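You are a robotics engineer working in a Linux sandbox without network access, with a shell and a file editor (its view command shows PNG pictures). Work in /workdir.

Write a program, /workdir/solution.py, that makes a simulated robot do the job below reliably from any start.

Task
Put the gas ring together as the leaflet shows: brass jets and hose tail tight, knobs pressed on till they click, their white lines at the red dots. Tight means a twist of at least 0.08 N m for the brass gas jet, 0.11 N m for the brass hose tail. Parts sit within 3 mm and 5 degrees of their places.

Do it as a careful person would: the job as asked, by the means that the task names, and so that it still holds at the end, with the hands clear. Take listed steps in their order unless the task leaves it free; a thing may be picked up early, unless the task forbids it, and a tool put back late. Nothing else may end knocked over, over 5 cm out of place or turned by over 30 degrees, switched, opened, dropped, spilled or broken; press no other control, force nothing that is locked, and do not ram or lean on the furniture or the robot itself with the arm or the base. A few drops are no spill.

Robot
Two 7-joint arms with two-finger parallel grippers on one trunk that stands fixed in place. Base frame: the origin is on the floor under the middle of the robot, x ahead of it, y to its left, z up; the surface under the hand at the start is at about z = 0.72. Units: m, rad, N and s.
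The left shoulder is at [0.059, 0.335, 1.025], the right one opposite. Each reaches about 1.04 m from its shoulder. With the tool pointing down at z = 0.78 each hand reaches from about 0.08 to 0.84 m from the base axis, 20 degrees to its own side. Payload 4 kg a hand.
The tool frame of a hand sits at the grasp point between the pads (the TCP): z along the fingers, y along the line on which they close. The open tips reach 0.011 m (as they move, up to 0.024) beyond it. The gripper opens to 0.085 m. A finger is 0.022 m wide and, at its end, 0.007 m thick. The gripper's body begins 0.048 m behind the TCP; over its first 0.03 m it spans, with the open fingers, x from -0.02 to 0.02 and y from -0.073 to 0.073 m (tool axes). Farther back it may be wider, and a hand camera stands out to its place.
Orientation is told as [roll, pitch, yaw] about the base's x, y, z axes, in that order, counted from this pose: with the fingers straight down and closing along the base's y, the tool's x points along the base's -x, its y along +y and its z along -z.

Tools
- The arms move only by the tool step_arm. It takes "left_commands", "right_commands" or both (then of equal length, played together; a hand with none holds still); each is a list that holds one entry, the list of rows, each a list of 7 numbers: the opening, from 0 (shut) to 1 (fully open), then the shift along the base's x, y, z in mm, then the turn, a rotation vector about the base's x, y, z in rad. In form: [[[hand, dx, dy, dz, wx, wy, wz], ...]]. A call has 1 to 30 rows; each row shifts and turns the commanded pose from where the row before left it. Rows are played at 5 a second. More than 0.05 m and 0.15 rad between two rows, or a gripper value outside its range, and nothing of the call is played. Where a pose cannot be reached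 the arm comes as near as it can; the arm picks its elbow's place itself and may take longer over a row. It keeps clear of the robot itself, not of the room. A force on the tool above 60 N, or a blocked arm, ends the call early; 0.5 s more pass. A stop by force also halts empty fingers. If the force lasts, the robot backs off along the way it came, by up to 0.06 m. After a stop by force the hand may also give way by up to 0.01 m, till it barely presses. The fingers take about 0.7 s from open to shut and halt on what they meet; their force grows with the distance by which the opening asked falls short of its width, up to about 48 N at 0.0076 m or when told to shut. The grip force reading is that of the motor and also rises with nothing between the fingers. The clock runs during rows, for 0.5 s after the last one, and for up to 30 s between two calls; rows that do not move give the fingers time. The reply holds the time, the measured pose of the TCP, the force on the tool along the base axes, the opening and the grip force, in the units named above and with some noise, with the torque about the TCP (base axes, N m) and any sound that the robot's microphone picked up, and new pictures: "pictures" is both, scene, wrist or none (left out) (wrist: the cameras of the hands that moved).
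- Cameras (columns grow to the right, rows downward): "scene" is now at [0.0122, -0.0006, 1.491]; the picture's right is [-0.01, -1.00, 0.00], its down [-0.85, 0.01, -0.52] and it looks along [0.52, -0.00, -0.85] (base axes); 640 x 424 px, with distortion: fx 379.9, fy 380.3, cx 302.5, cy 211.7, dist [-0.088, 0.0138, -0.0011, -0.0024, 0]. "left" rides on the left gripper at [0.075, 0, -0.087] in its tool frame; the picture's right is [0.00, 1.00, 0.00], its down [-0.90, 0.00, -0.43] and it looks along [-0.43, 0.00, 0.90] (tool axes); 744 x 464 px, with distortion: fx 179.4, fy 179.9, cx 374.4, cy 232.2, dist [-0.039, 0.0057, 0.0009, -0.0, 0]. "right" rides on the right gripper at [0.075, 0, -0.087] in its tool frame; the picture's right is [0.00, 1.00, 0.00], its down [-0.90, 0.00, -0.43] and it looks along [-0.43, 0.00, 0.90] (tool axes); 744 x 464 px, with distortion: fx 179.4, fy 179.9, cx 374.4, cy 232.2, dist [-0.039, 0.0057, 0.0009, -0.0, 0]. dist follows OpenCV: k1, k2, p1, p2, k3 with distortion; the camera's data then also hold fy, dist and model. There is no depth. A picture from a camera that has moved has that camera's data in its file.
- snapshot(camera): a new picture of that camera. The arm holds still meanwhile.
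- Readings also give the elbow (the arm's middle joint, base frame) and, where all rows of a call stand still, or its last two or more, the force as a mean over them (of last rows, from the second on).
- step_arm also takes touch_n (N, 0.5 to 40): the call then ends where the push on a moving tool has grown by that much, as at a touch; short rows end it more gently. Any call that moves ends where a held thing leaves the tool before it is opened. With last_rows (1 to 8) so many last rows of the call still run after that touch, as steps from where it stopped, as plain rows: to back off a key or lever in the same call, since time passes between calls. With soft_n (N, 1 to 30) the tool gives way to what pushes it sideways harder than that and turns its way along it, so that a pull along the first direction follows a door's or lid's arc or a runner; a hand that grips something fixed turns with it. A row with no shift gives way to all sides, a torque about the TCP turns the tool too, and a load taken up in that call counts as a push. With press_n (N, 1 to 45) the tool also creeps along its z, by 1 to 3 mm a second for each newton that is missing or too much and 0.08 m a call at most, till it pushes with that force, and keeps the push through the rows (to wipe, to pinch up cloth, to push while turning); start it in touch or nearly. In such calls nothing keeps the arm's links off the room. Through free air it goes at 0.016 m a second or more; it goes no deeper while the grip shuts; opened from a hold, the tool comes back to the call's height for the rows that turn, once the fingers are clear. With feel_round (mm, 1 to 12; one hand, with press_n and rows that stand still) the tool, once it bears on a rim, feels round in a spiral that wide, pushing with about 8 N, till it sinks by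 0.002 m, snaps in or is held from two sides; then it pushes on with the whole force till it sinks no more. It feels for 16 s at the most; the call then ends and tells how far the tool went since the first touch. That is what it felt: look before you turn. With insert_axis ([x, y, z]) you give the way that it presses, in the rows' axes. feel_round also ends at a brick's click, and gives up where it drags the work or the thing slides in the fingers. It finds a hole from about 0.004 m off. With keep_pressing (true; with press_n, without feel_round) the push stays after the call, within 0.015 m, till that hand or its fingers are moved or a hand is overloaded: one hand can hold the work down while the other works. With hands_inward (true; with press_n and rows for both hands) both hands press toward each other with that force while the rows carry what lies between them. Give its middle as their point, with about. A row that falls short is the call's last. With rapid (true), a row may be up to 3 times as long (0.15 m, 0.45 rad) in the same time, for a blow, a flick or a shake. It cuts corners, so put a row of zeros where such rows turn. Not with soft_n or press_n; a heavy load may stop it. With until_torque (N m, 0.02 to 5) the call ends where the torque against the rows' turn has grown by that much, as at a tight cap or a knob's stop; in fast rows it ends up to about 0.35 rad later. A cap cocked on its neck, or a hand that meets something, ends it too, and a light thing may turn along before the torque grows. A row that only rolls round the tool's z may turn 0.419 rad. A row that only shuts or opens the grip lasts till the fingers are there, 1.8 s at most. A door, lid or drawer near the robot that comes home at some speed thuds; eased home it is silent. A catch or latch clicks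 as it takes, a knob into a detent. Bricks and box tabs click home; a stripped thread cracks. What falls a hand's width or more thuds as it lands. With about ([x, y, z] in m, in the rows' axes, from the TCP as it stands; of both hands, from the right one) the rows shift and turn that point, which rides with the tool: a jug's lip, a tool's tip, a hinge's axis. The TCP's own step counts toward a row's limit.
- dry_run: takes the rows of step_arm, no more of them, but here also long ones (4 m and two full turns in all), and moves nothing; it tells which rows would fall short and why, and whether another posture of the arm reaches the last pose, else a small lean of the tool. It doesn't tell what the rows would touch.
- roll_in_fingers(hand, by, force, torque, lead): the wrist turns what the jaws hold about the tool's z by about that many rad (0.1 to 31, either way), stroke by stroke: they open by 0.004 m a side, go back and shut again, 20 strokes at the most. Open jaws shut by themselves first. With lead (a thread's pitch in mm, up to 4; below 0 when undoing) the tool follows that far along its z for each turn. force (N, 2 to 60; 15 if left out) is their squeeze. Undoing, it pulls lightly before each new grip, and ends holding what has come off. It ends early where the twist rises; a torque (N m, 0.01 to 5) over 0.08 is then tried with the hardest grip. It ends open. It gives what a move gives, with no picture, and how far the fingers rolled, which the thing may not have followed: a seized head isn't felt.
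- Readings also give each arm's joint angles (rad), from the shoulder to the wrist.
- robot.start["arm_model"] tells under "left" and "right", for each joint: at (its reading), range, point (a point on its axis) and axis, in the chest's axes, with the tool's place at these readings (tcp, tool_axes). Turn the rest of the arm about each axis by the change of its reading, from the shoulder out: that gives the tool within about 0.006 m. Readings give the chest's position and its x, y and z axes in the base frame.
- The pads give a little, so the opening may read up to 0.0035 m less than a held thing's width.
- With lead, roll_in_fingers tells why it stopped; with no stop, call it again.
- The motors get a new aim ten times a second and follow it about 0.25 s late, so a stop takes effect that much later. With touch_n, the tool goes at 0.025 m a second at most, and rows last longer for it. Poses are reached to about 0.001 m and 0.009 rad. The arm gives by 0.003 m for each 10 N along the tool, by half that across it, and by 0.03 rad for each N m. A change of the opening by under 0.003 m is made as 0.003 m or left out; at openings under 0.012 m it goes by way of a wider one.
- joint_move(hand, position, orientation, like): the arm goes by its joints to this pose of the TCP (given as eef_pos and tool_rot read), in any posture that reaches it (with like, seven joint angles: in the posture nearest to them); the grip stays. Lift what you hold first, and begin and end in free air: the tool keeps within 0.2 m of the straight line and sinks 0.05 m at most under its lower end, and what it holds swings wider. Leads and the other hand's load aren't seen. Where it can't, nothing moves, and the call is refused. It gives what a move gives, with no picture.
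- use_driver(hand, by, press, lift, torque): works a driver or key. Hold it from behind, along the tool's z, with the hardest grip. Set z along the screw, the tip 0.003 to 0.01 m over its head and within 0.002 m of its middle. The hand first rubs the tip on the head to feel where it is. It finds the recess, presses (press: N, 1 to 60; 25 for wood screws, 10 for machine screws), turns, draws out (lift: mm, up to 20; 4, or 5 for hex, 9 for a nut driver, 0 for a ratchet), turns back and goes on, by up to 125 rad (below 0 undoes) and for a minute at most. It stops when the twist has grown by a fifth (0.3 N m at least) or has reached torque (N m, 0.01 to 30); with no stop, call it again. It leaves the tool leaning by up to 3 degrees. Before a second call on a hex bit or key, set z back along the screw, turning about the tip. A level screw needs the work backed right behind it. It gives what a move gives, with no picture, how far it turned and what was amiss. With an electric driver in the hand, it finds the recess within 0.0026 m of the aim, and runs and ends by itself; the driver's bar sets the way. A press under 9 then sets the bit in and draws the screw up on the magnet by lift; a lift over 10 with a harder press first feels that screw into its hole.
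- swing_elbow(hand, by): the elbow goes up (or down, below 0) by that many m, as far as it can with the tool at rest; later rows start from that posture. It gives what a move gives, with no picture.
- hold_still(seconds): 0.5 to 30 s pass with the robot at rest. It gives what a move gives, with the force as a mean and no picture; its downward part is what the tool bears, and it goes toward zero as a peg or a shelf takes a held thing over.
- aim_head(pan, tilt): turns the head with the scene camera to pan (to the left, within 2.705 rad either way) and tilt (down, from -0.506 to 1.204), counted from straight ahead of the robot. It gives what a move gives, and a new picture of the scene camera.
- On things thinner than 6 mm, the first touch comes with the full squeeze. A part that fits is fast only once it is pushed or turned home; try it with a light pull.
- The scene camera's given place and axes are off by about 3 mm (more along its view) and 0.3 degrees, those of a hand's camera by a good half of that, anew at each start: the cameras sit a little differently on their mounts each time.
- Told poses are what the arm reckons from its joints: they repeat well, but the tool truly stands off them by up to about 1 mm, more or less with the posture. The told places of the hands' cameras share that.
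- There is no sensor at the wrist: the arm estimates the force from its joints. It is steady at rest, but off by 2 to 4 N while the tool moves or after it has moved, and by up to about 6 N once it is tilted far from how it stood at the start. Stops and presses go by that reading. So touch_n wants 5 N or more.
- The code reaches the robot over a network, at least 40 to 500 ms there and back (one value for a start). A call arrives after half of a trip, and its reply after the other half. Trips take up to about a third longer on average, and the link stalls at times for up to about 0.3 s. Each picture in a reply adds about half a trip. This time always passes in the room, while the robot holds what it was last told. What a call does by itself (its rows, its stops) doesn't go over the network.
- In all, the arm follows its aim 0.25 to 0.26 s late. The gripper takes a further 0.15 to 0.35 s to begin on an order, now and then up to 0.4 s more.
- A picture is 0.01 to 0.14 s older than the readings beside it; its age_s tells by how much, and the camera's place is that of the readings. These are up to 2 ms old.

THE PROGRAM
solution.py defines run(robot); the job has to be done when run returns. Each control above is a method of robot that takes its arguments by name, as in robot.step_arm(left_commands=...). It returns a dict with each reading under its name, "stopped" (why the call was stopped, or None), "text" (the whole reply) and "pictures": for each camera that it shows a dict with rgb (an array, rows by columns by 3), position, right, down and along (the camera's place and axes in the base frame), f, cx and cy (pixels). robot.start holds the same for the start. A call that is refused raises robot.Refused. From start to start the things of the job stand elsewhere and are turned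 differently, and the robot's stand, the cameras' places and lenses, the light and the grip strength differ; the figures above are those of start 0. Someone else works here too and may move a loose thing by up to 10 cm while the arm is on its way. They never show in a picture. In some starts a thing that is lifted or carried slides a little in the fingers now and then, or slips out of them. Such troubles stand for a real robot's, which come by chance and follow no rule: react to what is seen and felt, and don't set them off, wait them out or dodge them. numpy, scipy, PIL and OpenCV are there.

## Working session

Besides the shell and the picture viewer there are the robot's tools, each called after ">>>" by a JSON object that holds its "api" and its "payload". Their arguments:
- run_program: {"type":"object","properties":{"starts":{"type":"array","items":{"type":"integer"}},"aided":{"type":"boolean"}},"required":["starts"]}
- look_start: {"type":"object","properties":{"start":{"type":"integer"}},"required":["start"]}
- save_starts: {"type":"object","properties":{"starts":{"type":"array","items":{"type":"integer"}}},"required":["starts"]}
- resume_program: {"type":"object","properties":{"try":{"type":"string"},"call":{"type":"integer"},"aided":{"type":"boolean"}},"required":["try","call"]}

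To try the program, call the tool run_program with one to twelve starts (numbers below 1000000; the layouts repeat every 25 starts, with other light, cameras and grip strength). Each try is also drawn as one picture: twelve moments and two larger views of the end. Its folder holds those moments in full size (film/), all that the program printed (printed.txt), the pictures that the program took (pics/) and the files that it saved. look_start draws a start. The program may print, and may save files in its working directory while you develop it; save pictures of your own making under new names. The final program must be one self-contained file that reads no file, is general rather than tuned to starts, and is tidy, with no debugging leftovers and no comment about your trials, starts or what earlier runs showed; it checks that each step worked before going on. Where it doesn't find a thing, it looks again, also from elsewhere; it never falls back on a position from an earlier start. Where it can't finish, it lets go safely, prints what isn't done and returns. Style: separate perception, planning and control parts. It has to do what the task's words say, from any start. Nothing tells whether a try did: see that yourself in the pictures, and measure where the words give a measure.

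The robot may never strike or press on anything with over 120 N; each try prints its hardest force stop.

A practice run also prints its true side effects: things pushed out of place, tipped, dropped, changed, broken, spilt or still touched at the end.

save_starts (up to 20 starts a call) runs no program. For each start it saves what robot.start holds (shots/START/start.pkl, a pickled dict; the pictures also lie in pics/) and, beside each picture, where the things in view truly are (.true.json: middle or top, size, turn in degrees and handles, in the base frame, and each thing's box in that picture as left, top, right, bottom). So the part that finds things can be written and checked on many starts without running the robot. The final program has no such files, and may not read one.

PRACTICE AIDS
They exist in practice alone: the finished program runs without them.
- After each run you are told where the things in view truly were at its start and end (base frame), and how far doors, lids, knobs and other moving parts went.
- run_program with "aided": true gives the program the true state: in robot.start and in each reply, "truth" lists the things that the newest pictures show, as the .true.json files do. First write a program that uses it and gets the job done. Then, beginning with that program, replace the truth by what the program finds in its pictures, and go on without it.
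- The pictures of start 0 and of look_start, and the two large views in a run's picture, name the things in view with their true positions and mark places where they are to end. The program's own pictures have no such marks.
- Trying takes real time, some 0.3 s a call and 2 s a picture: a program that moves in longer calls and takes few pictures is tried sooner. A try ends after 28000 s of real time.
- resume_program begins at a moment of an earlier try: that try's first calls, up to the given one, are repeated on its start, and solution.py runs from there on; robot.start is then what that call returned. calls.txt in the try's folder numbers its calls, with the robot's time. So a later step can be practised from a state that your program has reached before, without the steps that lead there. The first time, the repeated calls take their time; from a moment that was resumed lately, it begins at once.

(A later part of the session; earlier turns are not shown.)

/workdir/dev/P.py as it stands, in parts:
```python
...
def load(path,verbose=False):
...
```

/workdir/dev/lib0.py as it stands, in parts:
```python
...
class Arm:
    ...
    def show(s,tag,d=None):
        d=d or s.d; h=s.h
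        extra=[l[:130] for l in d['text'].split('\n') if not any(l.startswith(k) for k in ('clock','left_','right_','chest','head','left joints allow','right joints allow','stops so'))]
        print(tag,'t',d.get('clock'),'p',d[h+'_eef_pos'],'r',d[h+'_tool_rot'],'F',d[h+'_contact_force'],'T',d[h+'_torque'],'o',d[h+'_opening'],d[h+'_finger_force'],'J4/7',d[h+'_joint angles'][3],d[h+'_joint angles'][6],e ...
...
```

>>> {"api": "run_program", "payload": {"starts": [2,1,17,19,21,4], "aided": true}}

```text
start 2: the program ran to its end; ended at 2420 s after 957 calls; force stops 0; side effects: none; picture: runs/013_start2/film.png
truly, at the start (base frame, m): burner drip ring middle [0.568, 0.418, 0.737], turned -90.0 degrees; burner throat middle [0.791, 0.281, 0.749], turned 66.0 degrees; large flame crown middle [0.675, -0.197, 0.736], turned -90.0 degrees; large burner cap middle [0.576, 0.289, 0.737], turned -3.0 degrees; round pan support middle [0.748, 0.427, 0.763], turned 64.0 degrees; burner drip ring middle [0.552, -0.37, 0.737], turned -93.0 degrees; burner throat middle [0.79, -0.193, 0.749], turned 0.0 degrees; small flame crown middle [0.675, 0.283, 0.736], turned -90.0 degrees; small burner cap middle [0.581, -0.228, 0.737], turned -36.0 degrees; round pan support middle [0.723, -0.319, 0.763], turned -90.0 degrees; brass gas jet middle [0.516, 0.089, 0.739], turned 104.0 degrees; gas ring knob middle [0.52, 0.19, 0.74], turned -25.0 degrees; brass gas jet middle [0.539, -0.112, 0.739], turned -84.0 degrees; gas ring knob middle [0.53, -0.159, 0.74], turned -109.0 degrees; brass hose tail middle [0.543, 0.043, 0.748], turned -90.0 degrees; table gas ring middle [0.693, 0.043, 0.761], turned -90.0 degrees
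truly, at the end (base frame, m): burner drip ring middle [0.568, 0.418, 0.737], turned -90.0 degrees; burner throat middle [0.791, 0.281, 0.749], turned 66.0 degrees; large flame crown middle [0.674, -0.197, 0.736], turned -90.0 degrees; large burner cap middle [0.576, 0.289, 0.737], turned -3.0 degrees; round pan support middle [0.748, 0.427, 0.763], turned 64.0 degrees; burner drip ring middle [0.551, -0.37, 0.737], turned -93.0 degrees; burner throat middle [0.789, -0.193, 0.749], turned 0.0 degrees; small flame crown middle [0.675, 0.283, 0.736], turned -90.0 degrees; small burner cap middle [0.58, -0.228, 0.737], turned -36.0 degrees; round pan support middle [0.722, -0.319, 0.763], turned -90.0 degrees; brass gas jet middle [0.715, 0.136, 0.795], turned 118.0 degrees; gas ring knob middle [0.614, 0.091, 0.785], turned -91.0 degrees; brass gas jet middle [0.708, -0.058, 0.795], turned -10.0 degrees; gas ring knob middle [0.529, -0.159, 0.74], turned -109.0 degrees; brass hose tail middle [0.767, 0.037, 0.794], turned -135.0 degrees
[131 369] screw False [ 2 -1 -3  0  2  2  3  2  5  3  5 13  0  1  6 11  1  4 -6 -9]
[218 586] screw False [ -1   6  -2   4   8   9  14   4   3   5 -10  -7   6   9 -13   1  -5   7  -5  -8]
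[305 802] screw False [-10  -5  12   6   2   4   0   4  -1   8 -16   5   7   4   1   4  14  10   0   3]
[392 1017] screw False [  1   2  -6  -4   4   2  10   4  -4  15   4  -4  -3  19 -12   5   1  11 -12   7]
[479 1231] screw False [-4 11  1  2  0  5 12 14 -2 10  4 -2 -9 -1 -7 -7 -2 10 -2 -1]
[566 1447] screw False [  8  12   1   1   4   4 -13  -2  -4   8   4   2  -4   8  -4   2  14   9  -5  -8]
[653 1661] screw False [ 13  -7  14   4  -3   0  -1   6   3   1  -4   1   1   4  -4 -11   7   4  -4   9]
[860 2197] screw False [-10  -1   2  -1  -7   1  -8   0 -10   1  -5  10   7  15   1  14   7  14   7   7]
[869 2215] EXC in travel Hindered('the arm fell short')
[870 2216] EXC in travel Hindered('stopped in row 2 (right hand): the arm was blocked; the commanded pose is now the measured one')
[877 2228] dots True [[array([-3.6, -0.4])], [array([-6.6, -0.4])]]
[930 2353] dots True [[None], [array([0.1, 0.6]), array([-0.4,  0.6])]]
Stopped, because the stove isn't in sight. Not fitted: left knob, right knob, left drip ring, right drip ring, left burner throat, right burner throat, left large flame crown, right small flame crown, left large burner cap, right small burner cap, left pan support, right pan support
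[957 2420] end; cpu 42 rss 423

start 1: the program ran to its end; ended at 927 s after 395 calls; force stops 0; side effects: none; picture: runs/013_start1/film.png
truly, at the start (base frame, m): burner drip ring middle [0.561, 0.465, 0.737], turned 2.0 degrees; burner throat middle [0.847, 0.315, 0.739], turned -109.0 degrees; large flame crown middle [0.675, -0.197, 0.736], turned -90.0 degrees; large burner cap middle [0.555, 0.305, 0.737], turned -33.0 degrees; round pan support middle [0.76, 0.465, 0.761], turned -46.0 degrees; burner drip ring middle [0.551, -0.347, 0.737], turned -87.0 degrees; burner throat middle [0.845, -0.188, 0.739], turned -7.0 degrees; small flame crown middle [0.675, 0.283, 0.736], turned -90.0 degrees; small burner cap middle [0.574, -0.232, 0.737], turned -157.0 degrees; round pan support middle [0.723, -0.319, 0.763], turned -90.0 degrees; brass gas jet middle [0.518, 0.134, 0.739], turned 165.0 degrees; gas ring knob middle [0.532, 0.209, 0.74], turned 33.0 degrees; brass gas jet middle [0.553, 0.001, 0.739], turned -117.0 degrees; gas ring knob middle [0.543, -0.132, 0.74], turned -119.0 degrees; brass hose tail middle [0.56, 0.076, 0.739], turned -1.0 degrees; table gas ring middle [0.693, 0.043, 0.761], turned -90.0 degrees
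truly, at the end (base frame, m): burner drip ring middle [0.718, 0.14, 0.779], turned -52.0 degrees; burner throat middle [0.847, 0.315, 0.739], turned -109.0 degrees; large flame crown middle [0.675, -0.197, 0.736], turned -90.0 degrees; large burner cap middle [0.555, 0.305, 0.737], turned -33.0 degrees; round pan support middle [0.761, 0.465, 0.761], turned -45.0 degrees; burner drip ring middle [0.551, -0.347, 0.737], turned -87.0 degrees; burner throat middle [0.845, -0.188, 0.739], turned -7.0 degrees; small flame crown middle [0.675, 0.283, 0.736], turned -90.0 degrees; small burner cap middle [0.574, -0.232, 0.737], turned -157.0 degrees; round pan support middle [0.723, -0.319, 0.763], turned -90.0 degrees; brass gas jet middle [0.717, 0.14, 0.795], turned 167.0 degrees; gas ring knob middle [0.618, 0.091, 0.785], turned -88.0 degrees; brass gas jet middle [0.717, -0.054, 0.795], turned -84.0 degrees; gas ring knob middle [0.618, -0.006, 0.785], turned -91.0 degrees; brass hose tail middle [0.773, 0.043, 0.794], turned 106.0 degrees
[287 683] dots True [[], [None]]
[299 703] dots True [[], [None]]
[310 730] deliver False off [ 0.2 -0.6 -4.6]
[315 741] EXC in travel Hindered('the arm fell short')
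[322 760] EXC in travel Hindered('stopped in row 20 (left hand): the arm was blocked (hand on the other arm); the commanded pose is now the measured one')
[326 770] EXC in travel Hindered('the arm fell short')
[333 786] EXC in travel Hindered('stopped in row 20 (left hand): the arm was blocked (hand on the other arm); the commanded pose is now the measured one')
[337 795] EXC in travel Hindered('the arm fell short')
[344 811] EXC in travel Hindered('stopped in row 20 (left hand): the arm was blocked (hand on the other arm); the commanded pose is now the measured one')
[348 821] EXC in travel Hindered('the arm fell short')
[355 836] EXC in travel Hindered('stopped in row 20 (left hand): the arm was blocked (hand on the other arm); the commanded pose is now the measured one')
[359 845] EXC in travel Hindered('the arm fell short')
[366 860] EXC in travel Hindered('the arm fell short')
[373 877] EXC in travel Hindered('the arm fell short')
[380 895] EXC in travel Hindered('the arm fell short')
[388 915] EXC in travel Hindered('stopped in row 20 (left hand): the arm was blocked (hand on the other arm); the commanded pose is now the measured one')
[392 923] EXC in travel Hindered('the arm fell short')
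Stopped, because the right drip ring can't be fitted: the arm fell short. Not fitted: right drip ring, left burner throat, right burner throat, left large flame crown, right small flame crown, left large burner cap, right small burner cap, left pan support, right pan support
[395 926] end; cpu 37 rss 466

start 17: the program ran to its end; ended at 739 s after 315 calls; force stops 0; side effects: none; picture: runs/013_start17/film.png
truly, at the start (base frame, m): burner drip ring middle [0.575, 0.432, 0.737], turned 121.0 degrees; burner throat middle [0.837, 0.2, 0.739], turned 96.0 degrees; large flame crown middle [0.675, -0.197, 0.736], turned -90.0 degrees; large burner cap middle [0.559, 0.297, 0.737], turned -33.0 degrees; round pan support middle [0.758, 0.464, 0.761], turned 111.0 degrees; burner drip ring middle [0.524, -0.39, 0.736], turned 74.0 degrees; burner throat middle [0.841, -0.18, 0.74], turned -133.0 degrees; small flame crown middle [0.675, 0.283, 0.736], turned -90.0 degrees; small burner cap middle [0.503, -0.282, 0.734], turned -155.0 degrees; round pan support middle [0.719, -0.346, 0.763], turned 95.0 degrees; brass gas jet middle [0.489, 0.105, 0.729], turned 104.0 degrees; gas ring knob middle [0.525, 0.197, 0.74], turned -162.0 degrees; brass gas jet middle [0.543, -0.017, 0.739], turned -90.0 degrees; gas ring knob middle [0.503, -0.11, 0.737], turned 159.0 degrees; brass hose tail middle [0.541, 0.027, 0.739], turned -28.0 degrees; table gas ring middle [0.693, 0.043, 0.761], turned -90.0 degrees
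truly, at the end (base frame, m): burner drip ring middle [0.575, 0.432, 0.737], turned 121.0 degrees; burner throat middle [0.837, 0.2, 0.739], turned 96.0 degrees; large flame crown middle [0.675, -0.197, 0.736], turned -90.0 degrees; large burner cap middle [0.559, 0.297, 0.737], turned -33.0 degrees; round pan support middle [0.759, 0.464, 0.761], turned 111.0 degrees; burner drip ring middle [0.524, -0.391, 0.736], turned 74.0 degrees; burner throat middle [0.841, -0.18, 0.74], turned -133.0 degrees; small flame crown middle [0.675, 0.283, 0.736], turned -90.0 degrees; small burner cap middle [0.501, -0.282, 0.734], turned -156.0 degrees; round pan support middle [0.719, -0.346, 0.763], turned 95.0 degrees; brass gas jet middle [0.717, 0.14, 0.795], turned -161.0 degrees; gas ring knob middle [0.618, 0.091, 0.785], turned -91.0 degrees; brass gas jet middle [0.717, -0.054, 0.795], turned -46.0 degrees; gas ring knob middle [0.502, -0.11, 0.737], turned 161.0 degrees; brass hose tail middle [0.773, 0.043, 0.794], turned 105.0 degrees
[277 659] dots True [[None], [array([ 0.3, -0.2]), array([ 0.3, -0.4])]]
[288 677] dots True [[None], [array([-0.1, -0.6]), array([ 0.1, -0.3])]]
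Stopped, because the stove isn't in sight. Not fitted: left knob, right knob, left drip ring, right drip ring, left burner throat, right burner throat, left large flame crown, right small flame crown, left large burner cap, right small burner cap, left pan support, right pan support
[315 739] end; cpu 34 rss 446

start 19: the program ran to its end; ended at 2468 s after 765 calls; force stops 0; side effects: none; picture: runs/013_start19/film.png
truly, at the start (base frame, m): burner drip ring middle [0.535, 0.435, 0.737], turned 47.0 degrees; burner throat middle [0.854, 0.225, 0.739], turned 115.0 degrees; large flame crown middle [0.688, -0.192, 0.736], turned -166.0 degrees; large burner cap middle [0.501, 0.296, 0.734], turned 71.0 degrees; round pan support middle [0.721, 0.46, 0.763], turned -106.0 degrees; burner drip ring middle [0.521, -0.369, 0.737], turned 145.0 degrees; burner throat middle [0.834, -0.194, 0.739], turned -125.0 degrees; small flame crown middle [0.706, 0.283, 0.736], turned -26.0 degrees; small burner cap middle [0.515, -0.234, 0.737], turned 115.0 degrees; round pan support middle [0.723, -0.319, 0.763], turned -90.0 degrees; brass gas jet middle [0.543, 0.103, 0.739], turned -90.0 degrees; gas ring knob middle [0.515, 0.155, 0.74], turned -95.0 degrees; brass gas jet middle [0.481, -0.061, 0.729], turned 34.0 degrees; gas ring knob middle [0.549, -0.161, 0.74], turned -35.0 degrees; brass hose tail middle [0.537, -0.022, 0.739], turned -142.0 degrees; table gas ring middle [0.693, 0.043, 0.761], turned -90.0 degrees
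truly, at the end (base frame, m): burner drip ring middle [0.535, 0.435, 0.737], turned 47.0 degrees; burner throat middle [0.854, 0.225, 0.739], turned 115.0 degrees; large flame crown middle [0.688, -0.192, 0.736], turned -166.0 degrees; large burner cap middle [0.493, 0.296, 0.729], turned 70.0 degrees; round pan support middle [0.721, 0.46, 0.763], turned -106.0 degrees; burner drip ring middle [0.52, -0.369, 0.737], turned 145.0 degrees; burner throat middle [0.834, -0.194, 0.739], turned -125.0 degrees; small flame crown middle [0.706, 0.283, 0.736], turned -26.0 degrees; small burner cap middle [0.515, -0.234, 0.737], turned 115.0 degrees; round pan support middle [0.722, -0.319, 0.763], turned -90.0 degrees; brass gas jet middle [0.717, 0.14, 0.795], turned -89.0 degrees; gas ring knob middle [0.515, 0.155, 0.74], turned -95.0 degrees; brass gas jet middle [0.481, -0.061, 0.729], turned 34.0 degrees; gas ring knob middle [0.549, -0.161, 0.74], turned -35.0 degrees; brass hose tail middle [0.773, 0.043, 0.794], turned 131.0 degrees
[196 570] screw False [-12   0   3  -1  -2  15 -12   4  -2  -8]
[243 727] screw False [ 2 -5  0 -5 -3 14  2 -2  1 -4]
[290 888] screw False [ -4 -11   2  28   0  -1  -7 -10  -6   2]
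[337 1044] screw False [-4  8  8 -1  3 -2 -6  2  3  0]
[384 1203] screw False [-1  1 -6  7  1 10 -4  2  2  7]
[431 1360] screw False [ -6  -4   5   4   7  13   1 -10  20  -8]
[478 1518] screw False [-10   4   0  -9  -1   1  -5   4   1  -4]
[525 1675] screw False [ -1  -1   8   0 -16   0  15   2  -4 -10]
[572 1833] screw False [-1  2 20 -2 -2  1 -2 -4  0  1]
[619 1989] screw False [-2  4  3 -4  4 11  9 -3  2  2]
[666 2146] screw False [-6  2 -1 -1 -4 -6  3  4 -1  0]
[713 2303] screw False [  4  -2  -1   2   4   0 -17  -1  12   2]
[760 2459] screw False [-15   4   4  -1  11   1  -2  -8 -10   1]
Stopped, because the left gas jet can't be fitted: it doesn't stay in its place. Not fitted: left gas jet, right gas jet, left knob, right knob, left drip ring, right drip ring, left burner throat, right burner throat, left large flame crown, right small flame crown, left large burner cap, right small burner cap, left pan support, right pan support
[765 2468] end; cpu 43 rss 394

start 21: the program ran to its end; ended at 1258 s after 520 calls; force stops 0; side effects: none; picture: runs/013_start21/film.png
truly, at the start (base frame, m): burner drip ring middle [0.532, 0.42, 0.737], turned -121.0 degrees; burner throat middle [0.836, 0.258, 0.741], turned 49.0 degrees; large flame crown middle [0.675, -0.197, 0.736], turned -90.0 degrees; large burner cap middle [0.532, 0.275, 0.737], turned 7.0 degrees; round pan support middle [0.779, 0.436, 0.761], turned 23.0 degrees; burner drip ring middle [0.563, -0.388, 0.737], turned 24.0 degrees; burner throat middle [0.839, -0.131, 0.739], turned 59.0 degrees; small flame crown middle [0.675, 0.283, 0.736], turned -90.0 degrees; small burner cap middle [0.575, -0.219, 0.737], turned -90.0 degrees; round pan support middle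 [0.723, -0.319, 0.763], turned -90.0 degrees; brass gas jet middle [0.543, 0.103, 0.739], turned -90.0 degrees; gas ring knob middle [0.54, 0.183, 0.74], turned -115.0 degrees; brass gas jet middle [0.543, -0.017, 0.739], turned -90.0 degrees; gas ring knob middle [0.531, -0.061, 0.74], turned 168.0 degrees; brass hose tail middle [0.548, 0.02, 0.739], turned -92.0 degrees; table gas ring middle [0.693, 0.043, 0.761], turned -90.0 degrees
truly, at the end (base frame, m): burner drip ring middle [0.533, 0.419, 0.737], turned -121.0 degrees; burner throat middle [0.836, 0.258, 0.741], turned 49.0 degrees; large flame crown middle [0.677, -0.198, 0.736], turned -90.0 degrees; large burner cap middle [0.534, 0.274, 0.737], turned 7.0 degrees; round pan support middle [0.78, 0.437, 0.761], turned 23.0 degrees; burner drip ring middle [0.566, -0.389, 0.737], turned 24.0 degrees; burner throat middle [0.839, -0.131, 0.739], turned 59.0 degrees; small flame crown middle [0.677, 0.282, 0.736], turned -90.0 degrees; small burner cap middle [0.577, -0.22, 0.737], turned -90.0 degrees; round pan support middle [0.725, -0.32, 0.763], turned -90.0 degrees; brass gas jet middle [0.715, 0.141, 0.795], turned -77.0 degrees; gas ring knob middle [0.616, 0.093, 0.785], turned -93.0 degrees; brass gas jet middle [0.715, -0.053, 0.795], turned -104.0 degrees; gas ring knob middle [0.533, -0.062, 0.74], turned 168.0 degrees; brass hose tail middle [0.771, 0.044, 0.794], turned 80.0 degrees
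[153 417] screw False [  0   4   0  -8   1  -3   6 -10 -15  11 -20   0  13  11  14   3  14   1   1  -2]
[328 851] dots True [[None], [array([ 0.1, -0.6]), array([-0.1, -0.8])]]
[341 878] dots True [[None], [array([-0.8,  0. ]), array([-0.3, -0.4])]]
[357 918] dots True [[None], [array([-5.2,  2.6]), array([-5. ,  2.7])]]
[367 940] press False
[371 947] dots True [[None], [array([ 0. , -0.4]), array([-0.2, -0.1])]]
[383 973] press False
[387 980] dots True [[None], [array([-0.2, -0.5]), array([ 0.1, -0.6])]]
[399 1006] press False
[403 1012] dots True [[None], [array([ 0.3, -0.4]), array([-0.2, -0.1])]]
[413 1035] press False
[417 1042] dots True [[None], [array([-0.1, -0.6]), array([ 0.3, -0.5])]]
[429 1067] press False
[433 1074] dots True [[None], [array([-0. , -0.4]), array([ 0.1, -0.4])]]
[443 1098] press False
[447 1104] dots True [[None], [array([-0.3, -0.6]), array([ 0.2, -0.4])]]
[458 1128] press False
[462 1135] dots True [[None], [array([ 0.4, -0.4]), array([-0.1, -0.5])]]
[472 1158] press False
[476 1165] dots True [[None], [array([ 0.3, -0.1]), array([ 0. , -0.3])]]
[487 1188] press False
[491 1195] dots True [[None], [array([-0.2,  0. ]), array([ 0.1, -0.2])]]
[501 1218] press False
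[505 1225] dots True [[None], [array([-0.3, -0.3]), array([-0.5, -0.4])]]
[515 1249] press False
Stopped, because the left knob can't be fitted: it doesn't stay in its place. Not fitted: left knob, right knob, left drip ring, right drip ring, left burner throat, right burner throat, left large flame crown, right small flame crown, left large burner cap, right small burner cap, left pan support, right pan support
[520 1257] end; cpu 46 rss 518

start 4: the program ran to its end; ended at 1089 s after 406 calls; force stops 0; side effects: none; picture: runs/013_start4/film.png
truly, at the start (base frame, m): burner drip ring middle [0.532, 0.345, 0.737], turned -168.0 degrees; burner throat middle [0.822, 0.176, 0.739], turned 1.0 degrees; large flame crown middle [0.675, -0.297, 0.736], turned -90.0 degrees; large burner cap middle [0.565, 0.219, 0.737], turned -179.0 degrees; round pan support middle [0.751, 0.335, 0.763], turned -8.0 degrees; burner drip ring middle [0.516, -0.456, 0.737], turned -153.0 degrees; burner throat middle [0.835, -0.298, 0.739], turned -22.0 degrees; small flame crown middle [0.675, 0.183, 0.736], turned -90.0 degrees; small burner cap middle [0.5, -0.324, 0.733], turned -131.0 degrees; round pan support middle [0.709, -0.502, 0.763], turned 55.0 degrees; brass gas jet middle [0.543, 0.003, 0.739], turned -90.0 degrees; gas ring knob middle [0.5, 0.03, 0.736], turned 94.0 degrees; brass gas jet middle [0.524, -0.147, 0.739], turned 59.0 degrees; gas ring knob middle [0.547, -0.238, 0.74], turned 105.0 degrees; brass hose tail middle [0.561, -0.046, 0.739], turned -84.0 degrees; table gas ring middle [0.693, -0.057, 0.761], turned -90.0 degrees
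truly, at the end (base frame, m): burner drip ring middle [0.544, 0.343, 0.737], turned -176.0 degrees; burner throat middle [0.822, 0.176, 0.739], turned 1.0 degrees; large flame crown middle [0.676, -0.297, 0.736], turned -90.0 degrees; large burner cap middle [0.565, 0.219, 0.737], turned -179.0 degrees; round pan support middle [0.751, 0.335, 0.763], turned -8.0 degrees; burner drip ring middle [0.517, -0.456, 0.737], turned -153.0 degrees; burner throat middle [0.835, -0.298, 0.739], turned -22.0 degrees; small flame crown middle [0.675, 0.183, 0.736], turned -90.0 degrees; small burner cap middle [0.498, -0.324, 0.733], turned -131.0 degrees; round pan support middle [0.71, -0.502, 0.763], turned 55.0 degrees; brass gas jet middle [0.718, 0.04, 0.795], turned -126.0 degrees; gas ring knob middle [0.619, -0.008, 0.785], turned -88.0 degrees; brass gas jet middle [0.717, -0.154, 0.795], turned 54.0 degrees; gas ring knob middle [0.618, -0.105, 0.785], turned -87.0 degrees; brass hose tail middle [0.773, -0.057, 0.794], turned -121.0 degrees
truly, parts that move: fridge door turns from 0 (shut) to 120 (open) degrees: 0 at the start, 0 to 0 on the way, 0 at the end
[259 691] dots True [[None], [array([ 0.6, -0.2]), array([0.6, 0.1])]]
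[272 717] dots True [[None], [array([-0.2, -0.4]), array([-0.2, -0.5])]]
[288 753] dots True [[], [None]]
[322 832] EXC in travel Hindered('the arm fell short')
[332 860] EXC in take Hindered("the fingers didn't close on the part")
[339 882] EXC in travel Hindered('stopped in row 20 (right hand): the arm was blocked (hand on the other arm); the commanded pose is now the measured one')
[343 894] EXC in travel Hindered('the arm fell short')
[350 914] EXC in travel Hindered('stopped in row 20 (right hand): the arm was blocked (hand on the other arm); the commanded pose is now the measured one')
[354 926] EXC in travel Hindered('the arm fell short')
[363 955] EXC in travel Hindered('stopped in row 20 (right hand): the arm was blocked (hand on the other arm); the commanded pose is now the measured one')
[368 970] EXC in travel Hindered('the arm fell short')
[375 994] EXC in travel Hindered('stopped in row 20 (right hand): the arm was blocked (hand on the other arm); the commanded pose is now the measured one')
[380 1008] EXC in travel Hindered('the arm fell short')
[387 1032] EXC in travel Hindered('stopped in row 20 (right hand): the arm was blocked (hand on the other arm); the commanded pose is now the measured one')
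[391 1043] EXC in travel Hindered('the arm fell short')
[398 1064] EXC in travel Hindered('stopped in row 20 (right hand): the arm was blocked (hand on the other arm); the commanded pose is now the measured one')
[403 1080] EXC in travel Hindered('the arm fell short')
Stopped, because the left drip ring can't be fitted: the arm fell short. Not fitted: left drip ring, right drip ring, left burner throat, right burner throat, left large flame crown, right small flame crown, left large burner cap, right small burner cap, left pan support, right pan support
[406 1089] end; cpu 41 rss 467
```

```bash
cd /workdir && cat > dev/show.sh <<'E'
#!/bin/sh
# show.sh run from to [width]
awk -F'[][ ]' -v a=$2 -v b=$3 '$2>=a && $2<=b' /workdir/runs/$1/log.txt | sed -E "s/'(left|right)_commands'/\1/; s/step_arm //; s/ q \[[^]]*\]//; s/ +/ /g" | cut -c1-${4:-200}
E
chmod +x dev/show.sh; for r in runs/013*; do echo $r; grep -h 'screw True\|stroke\|press True\|KEYS' $r/log.txt | cut -c1-160 | awk '!s[$3 $4 $5 $6]++'; done
```

```text
runs/013_start1
[70 188] stroke ('left', 28, 90)
[124 313] screw True [  2 -10  -3  14   3  -5  -5 -13  -1 -18  -3  47  42]
[141 340] stroke ('left', 0, 180)
[193 484] stroke ('right', 10, 90)
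[247 608] screw True [ 3  6 -7 -3 -1  1  3 -5 -1 12 -4 15 17]
[269 651] KEYS {'heard': 'snap'}
[269 651] press True
runs/013_start17
[75 190] stroke ('left', 28, 90)
[129 313] screw True [ 0 -4 11 -3 11 10  5 13  0  3  1 60 43]
[150 358] stroke ('left', 0, 180)
[180 458] screw True [-3 -5 13 -7 10 25 52]
[197 487] stroke ('right', 10, 90)
[259 627] screw True [ -2  -1 -11  -8  -3   6 -12  -2   6   0   2  11  -1  15  29]
[284 671] KEYS {'heard': 'snap'}
[284 671] press True
runs/013_start19
[62 196] stroke ('left', 28, 90)
[136 383] screw True [ 20   9  -4   7  -2  -1   5   8 -14   1   4  21  12  15  13  -3  29  26]
[153 416] stroke ('left', 0, 180)
runs/013_start2
[48 152] stroke ('left', 28, 90)
[711 1802] screw True [  2  -2  -7  10  22   5  14   3   0  -7 -17  14  17]
[728 1834] stroke ('left', 0, 180)
[758 1939] screw True [ 1  1  1  9 -1 12 10]
[777 1986] stroke ('right', 10, 90)
[880 2234] stroke ('right', 10, 120)
[902 2295] screw True [ 9 18  8 22 24]
[926 2346] KEYS {'heard': 'snap'}
[926 2346] press True
runs/013_start21
[70 208] stroke ('left', 28, 90)
[191 507] screw True [ 9 13 18 -1 11 -8 17 21]
[208 538] stroke ('left', 0, 180)
[238 644] screw True [ 5  2 -1  1  1 33 31]
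[256 678] stroke ('right', 10, 90)
[310 813] screw True [11 -1 -6 -3 10  6  1  1 -4  4 -2 18 16]
[337 870] KEYS {'heard': 'snap'}
[337 870] press True
runs/013_start4
[76 217] stroke ('right', 28, 90)
[130 352] screw True [13  3  9  3  1  2  3  2  0  0  4 47 55]
[148 387] stroke ('left', 19, 120)
[190 500] screw True [  6  -2 -14  -9  -3  -7  19  -7  17  11]
[208 534] stroke ('right', 0, 180)
[238 636] screw True [21 -5 -6 12  8 11 13]
[268 710] KEYS {'heard': 'snap'}
[268 710] press True
```

```bash
cd /workdir && dev/show.sh 013_start19 160 200 170
```

```text
[160 438] {left: 23} [717.2 140. 813.4] [0.004, -0.002, -1.829] F [-1.0, -0.8, 0.7] T [0.16, -0.21, 0.01] o 0.0279 0.1 
[161 439] {left: 1} [716.9 140. 813.4] [0.002, -0.002, -1.829] F [-1.3, -1.1, 1.2] T [0.2, -0.08, -0.02] o 0.0184 40.7 
[162 445] {left: 26} [717.2 140.4 812.9] [0.002, -0.006, 1.307] F [-1.6, 2.3, 3.1] T [-0.01, 0.05, -0.05] o 0.0184 41.6 
[163 447] {left: 1} [717.1 140.4 812.9] [0.002, -0.005, 1.304] F [0.3, 0.5, -0.2] T [-0.03, -0.01, -0.05] o 0.0279 0.0 
[164 453] {left: 24} [717.4 138.6 811.4] [0.002, 0.003, -1.824] F [-0.4, -0.8, 0.1] T [-0.03, -0.07, -0.17] o 0.0279 0.0 
[165 454] {left: 1} [717. 139.9 811.2] [0.0, 0.003, -1.826] F [-1.9, -0.2, 0.2] T [0.02, -0.07, -0.11] o 0.018 41.4 
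[166 460] {left: 26} [717.3 140.3 811. ] [-0.002, 0.003, 1.314] F [-2.4, 2.6, 3.9] T [0.07, 0.21, -0.06] o 0.0184 41.2 
[167 462] {left: 1} [717.4 140.3 811. ] [-0.002, 0.004, 1.311] F [-0.3, -0.1, 0.8] T [-0.01, 0.12, -0.09] o 0.0279 0.0 
[168 467] {left: 23} [717.4 139. 811.3] [0.003, 0.0, -1.82] F [0.1, -0.2, -0.5] T [-0.05, 0.1, -0.17] o 0.0279 0.0 
[169 469] {left: 1} [717.1 139.5 811. ] [0.002, 0.002, -1.824] F [0.8, -0.5, -0.7] T [0.0, 0.11, -0.21] o 0.0184 41.1 
[170 475] {left: 26} [717.3 140.8 810.7] [-0.004, 0.0, 1.313] F [2.8, 0.9, 3.6] T [0.04, 0.15, -0.14] o 0.0184 40.9 
[171 477] {left: 1} [717.2 140.8 810.5] [-0.002, 0.0, 1.311] F [-0.3, 0.7, 0.4] T [-0.06, 0.04, -0.13] o 0.0279 0.1 
[172 482] {left: 23} [716.4 139.8 811. ] [0.002, 0.0, -1.828] F [-1.4, -0.8, -0.5] T [-0.01, -0.08, -0.11] o 0.0279 0.0 
[173 484] {left: 1} [717.1 140.6 811.3] [0.004, 0.0, -1.824] F [1.9, -0.6, 0.2] T [-0.06, -0.04, -0.19] o 0.0184 40.6 
[174 490] {left: 26} [717. 139.8 810.7] [-0.002, 0.002, 1.311] F [1.7, -1.2, 2.6] T [-0.03, -0.07, -0.24] o 0.0184 40.5 
[175 492] {left: 1} [717. 139.8 810.7] [-0.002, 0.0, 1.307] F [-0.7, -0.2, 0.8] T [-0.08, 0.01, -0.22] o 0.0279 0.1 
[176 497] {left: 23} [715.8 140.1 811. ] [0.005, -0.003, -1.822] F [-1.3, -0.8, -1.1] T [-0.03, -0.22, 0.02] o 0.0279 0.2 
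[177 499] {left: 1} [717. 140. 811.3] [0.009, -0.004, -1.822] F [1.5, -1.2, -0.1] T [-0.01, -0.29, -0.02] o 0.0184 40.6 
[178 505] {left: 26} [717.1 140.2 810.8] [0.0, 0.002, 1.319] F [1.3, -1.4, 3.6] T [0.07, -0.08, -0.14] o 0.0184 40.6 
[179 506] {left: 1} [716. 140.3 808.7] [0.009, 0.005, 1.319] F [-0.5, -0.4, -0.1] T [-0.15, 0.0, -0.29] o 0.0279 0.0 
[180 511] {left: 23} [716.6 139.6 813.4] [-0.002, -0.007, -1.833] F [-0.1, -0.6, -0.8] T [0.0, 0.01, -0.16] o 0.0279 0.1 
[181 513] {left: 1} [717.1 139.7 813.1] [-0.002, -0.007, -1.834] F [-0.1, 0.1, -0.5] T [-0.1, -0.02, -0.14] o 0.0184 40.7 
[182 519] {left: 26} [717.1 140.7 811.4] [-0.009, -0.003, 1.306] F [0.1, -1.7, 1.6] T [0.14, -0.05, -0.17] o 0.0184 40.9 
[183 520] {left: 1} [716.4 141.1 810.4] [-0.003, -0.005, 1.305] F [-0.5, 0.1, -1.2] T [0.03, -0.17, -0.05] o 0.0286 0.1 
[184 526] {left: 24} [717.1 139.8 813.6] [0.0, -0.002, -1.822] F [-0.7, -0.8, 0.4] T [0.08, -0.02, -0.27] o 0.0286 0.1 
[185 528] {left: 1} [717.1 140. 813.6] [0.0, -0.002, -1.826] F [-1.5, -0.2, 0.2] T [-0.02, -0.04, -0.3] o 0.0184 40.7 
[186 534] {left: 26} [717.3 140. 811.8] [0.0, -0.002, 1.318] F [0.1, -0.1, 0.4] T [-0.03, 0.07, -0.12] o 0.0184 41.0 
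[187 535] {left: 1} [717.3 140. 811.9] [0.0, -0.002, 1.318] F [-0.1, -0.2, 0.3] T [-0.02, 0.05, -0.16] o 0.0286 0.0 
[188 540] {left: 23} [717.3 140.5 812.1] [0.002, 0.002, -1.838] F [-0.2, 0.6, 0.2] T [0.13, -0.02, -0.08] o 0.0286 0.2 
[189 542] {left: 1} [717.4 140.4 812.1] [0.002, 0.001, -1.84] F [0.5, 0.3, 0.4] T [0.14, 0.04, -0.09] o 0.0184 40.9 
[190 548] {left: 26} [716.8 139.3 810.7] [-0.002, 0.002, 1.304] F [4.3, -0.3, 1.1] T [-0.16, 0.14, -0.02] o 0.0184 40.8 
[191 550] {left: 1} [716.7 139.2 810.5] [0.0, 0.002, 1.304] F [1.0, 0.5, -0.5] T [-0.17, 0.15, 0.0] o 0.0286 0.0 
[192 556] {left: 24} [716.4 141.1 812.4] [0.0, -0.002, -1.829] F [-0.6, -0.2, -0.8] T [-0.01, 0.07, -0.2] o 0.0279 0.1 
[193 557] {left: 1} [717.3 140.6 812.5] [0.001, -0.002, -1.832] F [2.1, -0.4, -0.8] T [-0.16, -0.01, -0.21] o 0.0184 40.8 
[194 563] {left: 26} [716.9 139.4 811. ] [-0.003, 0.0, 1.307] F [2.2, 0.4, 1.2] T [-0.06, -0.11, -0.01] o 0.0184 41.1 
[195 564] {left: 1} [715.4 139.6 810.9] [0.0, 0.002, 1.309] F [-0.2, -0.6, -0.3] T [0.04, 0.01, 0.07] o 0.0286 0.0 
[196 570] {left: 23} [716.9 139.5 813. ] [0.002, -0.005, -1.827] F [0.0, 0.0, 0.4] T [-0.16, 0.12, -0.08] o 0.0286 0.0 
[196 570] screw False [-12 0 3 -1 -2 15 -12 4 -2 -8]
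[197 571] {left: 1} [716.8 139.9 812.5] [0.002, -0.005, -1.829] F [-0.2, 0.3, 0.4] T [-0.21, 0.12, -0.09] o 0.0286 0.1 
[198 572] {left: 2} [716.9 140.9 872.8] [0.002, -0.005, -1.829] F [-0.4, -0.8, -0.7] T [0.11, 0.06, -0.12] o 0.0286 0.1 
[199 574] {left: 4, 'pictures': 'wrist'} [761.6 81.9 861.8] [0.209, -0.005, -1.829] F [-1.2, 1.0, -0.2] T [-0.22, -0.03, -0.21] o 0.0286 0.0 
[200 576] {left: 7, 'pictures': 'wrist'} [637.7 114.3 848.2] [-0.004, 0.0, -1.826] F [-0.3, -0.1, -0.2] T [0.11, 0.05, -0.27] o 0.0286 0.0 
[200 576] dots False [[array([ 0. , -0.2]), array([-0.1, -0.1])], []]
[200 576] inspect True [45, 46] gas jet [716.9 140. 795.1] tilt 0 yaw -1 score 0.64 TRUE err [-0.1 0. 0.1] tilt 0 z [0.786, 0.804]
[200 576] sits_on left gas jet True [-0.1 -0.2 -3.3]
[200 576] stroke ('left', 0, 180)
```

```bash
cd /workdir && ls -la --time-style=full-iso runs/013*/log.txt runs/013*/solution.py | awk '{print $7,$9}'; grep -c heard runs/013*/log.txt; python - <<'E'
import pickle
for r,name in (('013_start19','jet'),('013_start2','tail')):
    L=pickle.load(open(f'runs/{r}/log.pkl','rb'))
    last=None
    for v in L['views']:
        t=[(t['centre'],t['yaw'],t['tilt']) for t in v['truth'] if name in t['name'] and t['centre'][2]>.78]
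        if t and t!=last: print(r,v['call'],t)
        last=t or last
E
```

```text
17:02:55.826934365 runs/013_start1/log.txt
16:33:46.364611782 runs/013_start1/solution.py
16:58:52.046925455 runs/013_start17/log.txt
16:33:53.482870684 runs/013_start17/solution.py
17:55:35.535049850 runs/013_start19/log.txt
16:33:53.531761195 runs/013_start19/solution.py
18:11:49.791085458 runs/013_start2/log.txt
16:34:16.377858293 runs/013_start2/solution.py
17:18:41.090968914 runs/013_start21/log.txt
16:34:13.826923915 runs/013_start21/solution.py
17:05:11.582939327 runs/013_start4/log.txt
16:33:53.478521338 runs/013_start4/solution.py
runs/013_start1/log.txt:3
runs/013_start17/log.txt:2
runs/013_start19/log.txt:0
runs/013_start2/log.txt:2
runs/013_start21/log.txt:2
runs/013_start4/log.txt:3
013_start19 152 [([0.717, 0.14, 0.798], -89.0, 0)]
013_start19 199 [([0.717, 0.14, 0.795], -89.0, 0)]
013_start2 47 [([0.773, 0.043, 0.798], -131.0, 0)]
013_start2 134 [([0.773, 0.042, 0.794], -133.0, 0)]
013_start2 876 [([0.767, 0.038, 0.794], -135.0, 0)]
013_start2 905 [([0.767, 0.037, 0.794], -135.0, 0)]
```

```bash
cd /workdir && dev/show.sh 013_start2 88 112 170; echo; dev/show.sh 013_start1 110 125 170; echo;  dev/show.sh 013_start17 168 181 170
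```

```text
[88 256] {left: 1} [766.9 38.1 800.7] [-0.009, 0.496, -2.622] F [-2.0, 4.1, 1.7] T [0.11, 0.44, 0.09] o 0.0215 41.9 
[89 259] {left: 15} [770.3 49.6 800.7] [0.0, 0.489, 2.089] F [-4.0, 5.6, 3.4] T [0.05, 0.09, -0.09] o 0.0215 42.4 
[90 261] {left: 1} [770.3 49.5 800.7] [-0.001, 0.49, 2.089] F [1.1, -1.2, -0.9] T [-0.09, 0.07, -0.1] o 0.0311 0.0 
[91 265] {left: 12} [767.2 35.8 799.3] [-0.002, 0.495, -2.622] F [3.3, 0.0, 0.2] T [0.01, 0.5, 0.22] o 0.0311 0.1 
[92 267] {left: 1} [766.4 37.8 798.9] [-0.005, 0.496, -2.62] F [-1.1, 1.6, 2.2] T [0.14, 0.49, 0.35] o 0.0215 41.9 
[93 270] {left: 15} [770.1 50.2 799. ] [0.002, 0.492, 2.093] F [-2.7, 3.3, 2.9] T [0.12, -0.05, 0.1] o 0.0215 41.7 
[94 273] {left: 1} [770. 49. 799.8] [0.002, 0.492, 2.093] F [0.8, -0.8, -1.0] T [-0.06, -0.08, 0.06] o 0.0311 0.0 
[95 276] {left: 12} [766.5 35.5 800.8] [0.0, 0.487, -2.618] F [1.2, -1.0, -0.4] T [0.06, 0.24, 0.14] o 0.0311 0.1 
[96 278] {left: 1} [765.7 37.8 800.5] [-0.006, 0.487, -2.62] F [-0.5, 0.5, 0.5] T [0.22, 0.35, 0.18] o 0.0215 41.7 
[97 282] {left: 15} [769.5 50.8 800.1] [0.0, 0.49, 2.096] F [-1.6, 5.3, 3.4] T [-0.13, 0.03, -0.02] o 0.0215 41.8 
[98 283] {left: 1} [769.5 50.8 800.1] [0.0, 0.491, 2.098] F [1.3, 0.9, -0.2] T [-0.22, 0.02, -0.14] o 0.0307 0.1 
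[99 286] {left: 12} [767.1 35.9 800.5] [0.001, 0.487, -2.626] F [1.8, 1.3, -0.7] T [-0.07, 0.21, -0.19] o 0.0307 0.0 
[100 288] {left: 1} [766.2 37.9 800.2] [-0.003, 0.485, -2.627] F [-0.5, 3.3, -0.4] T [0.01, 0.2, -0.05] o 0.0215 41.9 
[101 292] {left: 15} [770.7 48.3 799.5] [-0.003, 0.489, 2.086] F [0.5, 3.4, 0.8] T [-0.03, -0.18, 0.1] o 0.0211 42.1 
[102 294] {left: 1} [770.5 47.9 799.4] [-0.003, 0.491, 2.08] F [0.9, -0.7, -0.8] T [-0.04, 0.03, 0.09] o 0.0307 0.1 
[103 298] {left: 13} [766.2 38.3 800.6] [-0.002, 0.484, -2.616] F [2.1, 0.9, -1.1] T [-0.15, 0.33, -0.13] o 0.0307 0.1 
[104 299] {left: 1} [766.7 38.1 800.7] [-0.002, 0.485, -2.62] F [3.3, -0.7, -0.7] T [-0.23, 0.27, -0.2] o 0.0211 41.5 
[105 303] {left: 15} [769.2 51.2 800.2] [-0.003, 0.485, 2.098] F [1.0, 0.5, 2.4] T [-0.1, -0.1, -0.03] o 0.0211 42.0 
[106 304] {left: 1} [767.8 49. 798.1] [-0.002, 0.485, 2.098] F [0.0, 0.5, 0.8] T [-0.18, 0.04, -0.05] o 0.0307 0.1 
[107 307] {left: 12} [767.9 39.3 802.4] [0.007, 0.487, -2.616] F [1.2, 0.3, -2.3] T [0.0, 0.28, 0.02] o 0.0307 0.0 
[108 309] {left: 1} [768.2 39.4 802.4] [0.005, 0.487, -2.62] F [1.1, 0.1, -2.1] T [-0.02, 0.22, -0.04] o 0.0211 41.8 
[109 313] {left: 15} [770.8 48.4 802. ] [0.0, 0.49, 2.089] F [2.2, 1.9, 1.7] T [-0.03, -0.06, -0.24] o 0.0211 41.9 
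[110 314] {left: 1} [769.7 47.1 799.7] [0.0, 0.49, 2.089] F [1.4, 0.1, -1.5] T [-0.18, 0.04, -0.31] o 0.0311 0.0 
[111 318] {left: 12} [767.8 38.7 803.2] [0.005, 0.487, -2.615] F [1.7, 0.9, -0.5] T [0.0, 0.25, 0.01] o 0.0311 0.1 
[112 319] {left: 1} [767.7 38.6 803.5] [0.005, 0.485, -2.615] F [1.9, 0.0, -0.7] T [0.0, 0.14, -0.03] o 0.0211 42.1 

[110 281] {left: 1} [767.6 39.8 800.6] [-0.002, 0.489, -2.619] F [-1.4, -1.2, 2.4] T [0.02, 0.05, 0.21] o 0.0218 48.6 
[111 284] {left: 15} [770.1 48.7 800. ] [-0.002, 0.492, 2.093] F [-1.6, 1.7, 4.5] T [0.14, 0.2, 0.03] o 0.0218 48.8 
[112 285] {left: 1} [770.2 48. 798.1] [-0.002, 0.492, 2.093] F [0.0, -2.4, 4.3] T [0.35, 0.08, 0.21] o 0.0309 0.5 
[113 288] {left: 12} [767.5 40.4 801.2] [0.002, 0.48, -2.62] F [0.1, 0.4, 2.5] T [-0.31, 0.04, 0.05] o 0.0309 0.2 
[114 290] {left: 1} [767.7 40. 802.8] [0.004, 0.48, -2.621] F [2.9, -0.3, 3.4] T [-0.26, 0.43, 0.21] o 0.0218 49.0 
[115 293] {left: 15} [770.1 48.8 802.2] [-0.002, 0.491, 2.093] F [0.2, -0.3, 6.7] T [0.25, 0.24, -0.06] o 0.0218 48.8 
[116 295] {left: 1} [770. 48.8 802.1] [-0.002, 0.49, 2.091] F [1.0, -1.9, 3.0] T [0.23, 0.08, -0.03] o 0.0309 0.2 
[117 298] {left: 12} [766.8 39.9 799.7] [0.0, 0.481, -2.615] F [0.3, 1.1, 1.9] T [-0.33, 0.08, 0.09] o 0.0309 0.1 
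[118 299] {left: 1} [767. 39.5 800. ] [0.0, 0.483, -2.616] F [0.1, -0.7, 2.1] T [-0.16, 0.0, 0.13] o 0.0218 48.8 
[119 303] {left: 15} [769.9 48.8 799.4] [0.007, 0.487, 2.11] F [1.3, -1.5, 6.1] T [0.29, 0.25, 0.46] o 0.0211 49.4 
[120 304] {left: 1} [769.6 48.3 798.1] [0.002, 0.48, 2.091] F [0.4, -0.3, 3.5] T [0.13, 0.16, -0.01] o 0.0309 0.0 
[121 307] {left: 12} [767.2 40.6 801.8] [-0.004, 0.492, -2.617] F [2.6, -0.2, 1.0] T [-0.26, 0.28, 0.23] o 0.0309 0.0 
[122 308] {left: 1} [768. 40.2 801.8] [-0.002, 0.492, -2.618] F [2.6, -0.9, 2.9] T [-0.53, 0.21, 0.15] o 0.0211 49.0 
[123 312] {left: 15} [769.9 48.8 800.9] [0.005, 0.492, 2.114] F [0.4, 0.2, 5.8] T [-0.1, 0.18, 0.39] o 0.0211 49.1 
[124 313] {left: 1} [770. 48.9 798.9] [0.005, 0.492, 2.096] F [1.4, -1.6, 2.4] T [0.21, 0.31, -0.03] o 0.0309 0.1 
[124 313] screw True [ 2 -10 -3 14 3 -5 -5 -13 -1 -18 -3 47 42]
[125 314] {left: 1} [770. 48.8 799. ] [0.005, 0.492, 2.096] F [1.3, -1.6, 2.4] T [0.21, 0.3, -0.03] o 0.0309 0.1 

[168 417] {left: 1} [716.9 140.2 813.5] [-0.004, 0.0, 1.314] F [0.4, -1.5, -1.6] T [-0.07, 0.17, 0.08] o 0.0276 0.1 
[169 422] {left: 23} [717.6 139.5 810.5] [0.007, -0.002, -1.831] F [0.2, -0.4, -0.7] T [-0.21, 0.05, 0.09] o 0.0276 0.0 
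[170 424] {left: 1} [717.1 140.7 810.1] [0.005, -0.002, -1.833] F [-1.6, -0.1, -0.5] T [-0.15, 0.13, 0.2] o 0.0189 40.0 
[171 429] {left: 26} [716.9 139.2 809.6] [0.002, -0.005, 1.312] F [-5.5, 1.7, -0.2] T [-0.23, 0.01, 0.17] o 0.0189 40.5 
[172 431] {left: 1} [717. 139.3 809.9] [0.0, -0.005, 1.311] F [-0.7, 0.0, -2.0] T [-0.34, 0.0, 0.07] o 0.0285 0.1 
[173 436] {left: 23} [717.5 139.1 811.1] [0.003, 0.0, -1.836] F [-0.3, 0.6, -1.0] T [-0.45, 0.11, -0.07] o 0.0285 0.1 
[174 437] {left: 1} [717. 139.5 811.8] [0.002, 0.0, -1.836] F [-2.8, 0.7, 0.2] T [-0.1, 0.13, -0.03] o 0.0189 40.5 
[175 443] {left: 26} [717.1 139.9 811.3] [0.007, 0.003, 1.314] F [-4.2, 1.2, 0.9] T [-0.36, 0.45, 0.19] o 0.0189 40.0 
[176 444] {left: 1} [717.2 139.9 811.5] [0.007, 0.004, 1.316] F [0.8, 0.6, -1.8] T [-0.34, 0.37, -0.06] o 0.0276 0.1 
[177 450] {left: 23} [718.5 141. 810.8] [-0.004, 0.0, -1.84] F [0.0, -0.2, -0.2] T [-0.32, 0.14, 0.1] o 0.0276 0.0 
[178 451] {left: 1} [717.7 141.2 810.3] [-0.007, 0.0, -1.841] F [-2.5, -0.4, -0.1] T [-0.11, 0.11, 0.08] o 0.0189 39.6 
[179 457] {left: 26} [716.7 138.7 809.9] [-0.005, 0.004, 1.302] F [0.4, -0.9, 1.5] T [-0.16, 0.06, 0.4] o 0.0189 39.9 
[180 458] {left: 1} [716.8 138.6 808.6] [-0.005, 0.0, 1.298] F [1.4, 0.2, -1.2] T [-0.37, 0.3, -0.12] o 0.0276 0.0 
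[180 458] screw True [-3 -5 13 -7 10 25 52]
[181 459] {left: 1} [716.7 138.6 808.5] [-0.005, 0.0, 1.298] F [1.3, 0.0, -1.3] T [-0.32, 0.36, -0.16] o 0.0276 0.0 
```

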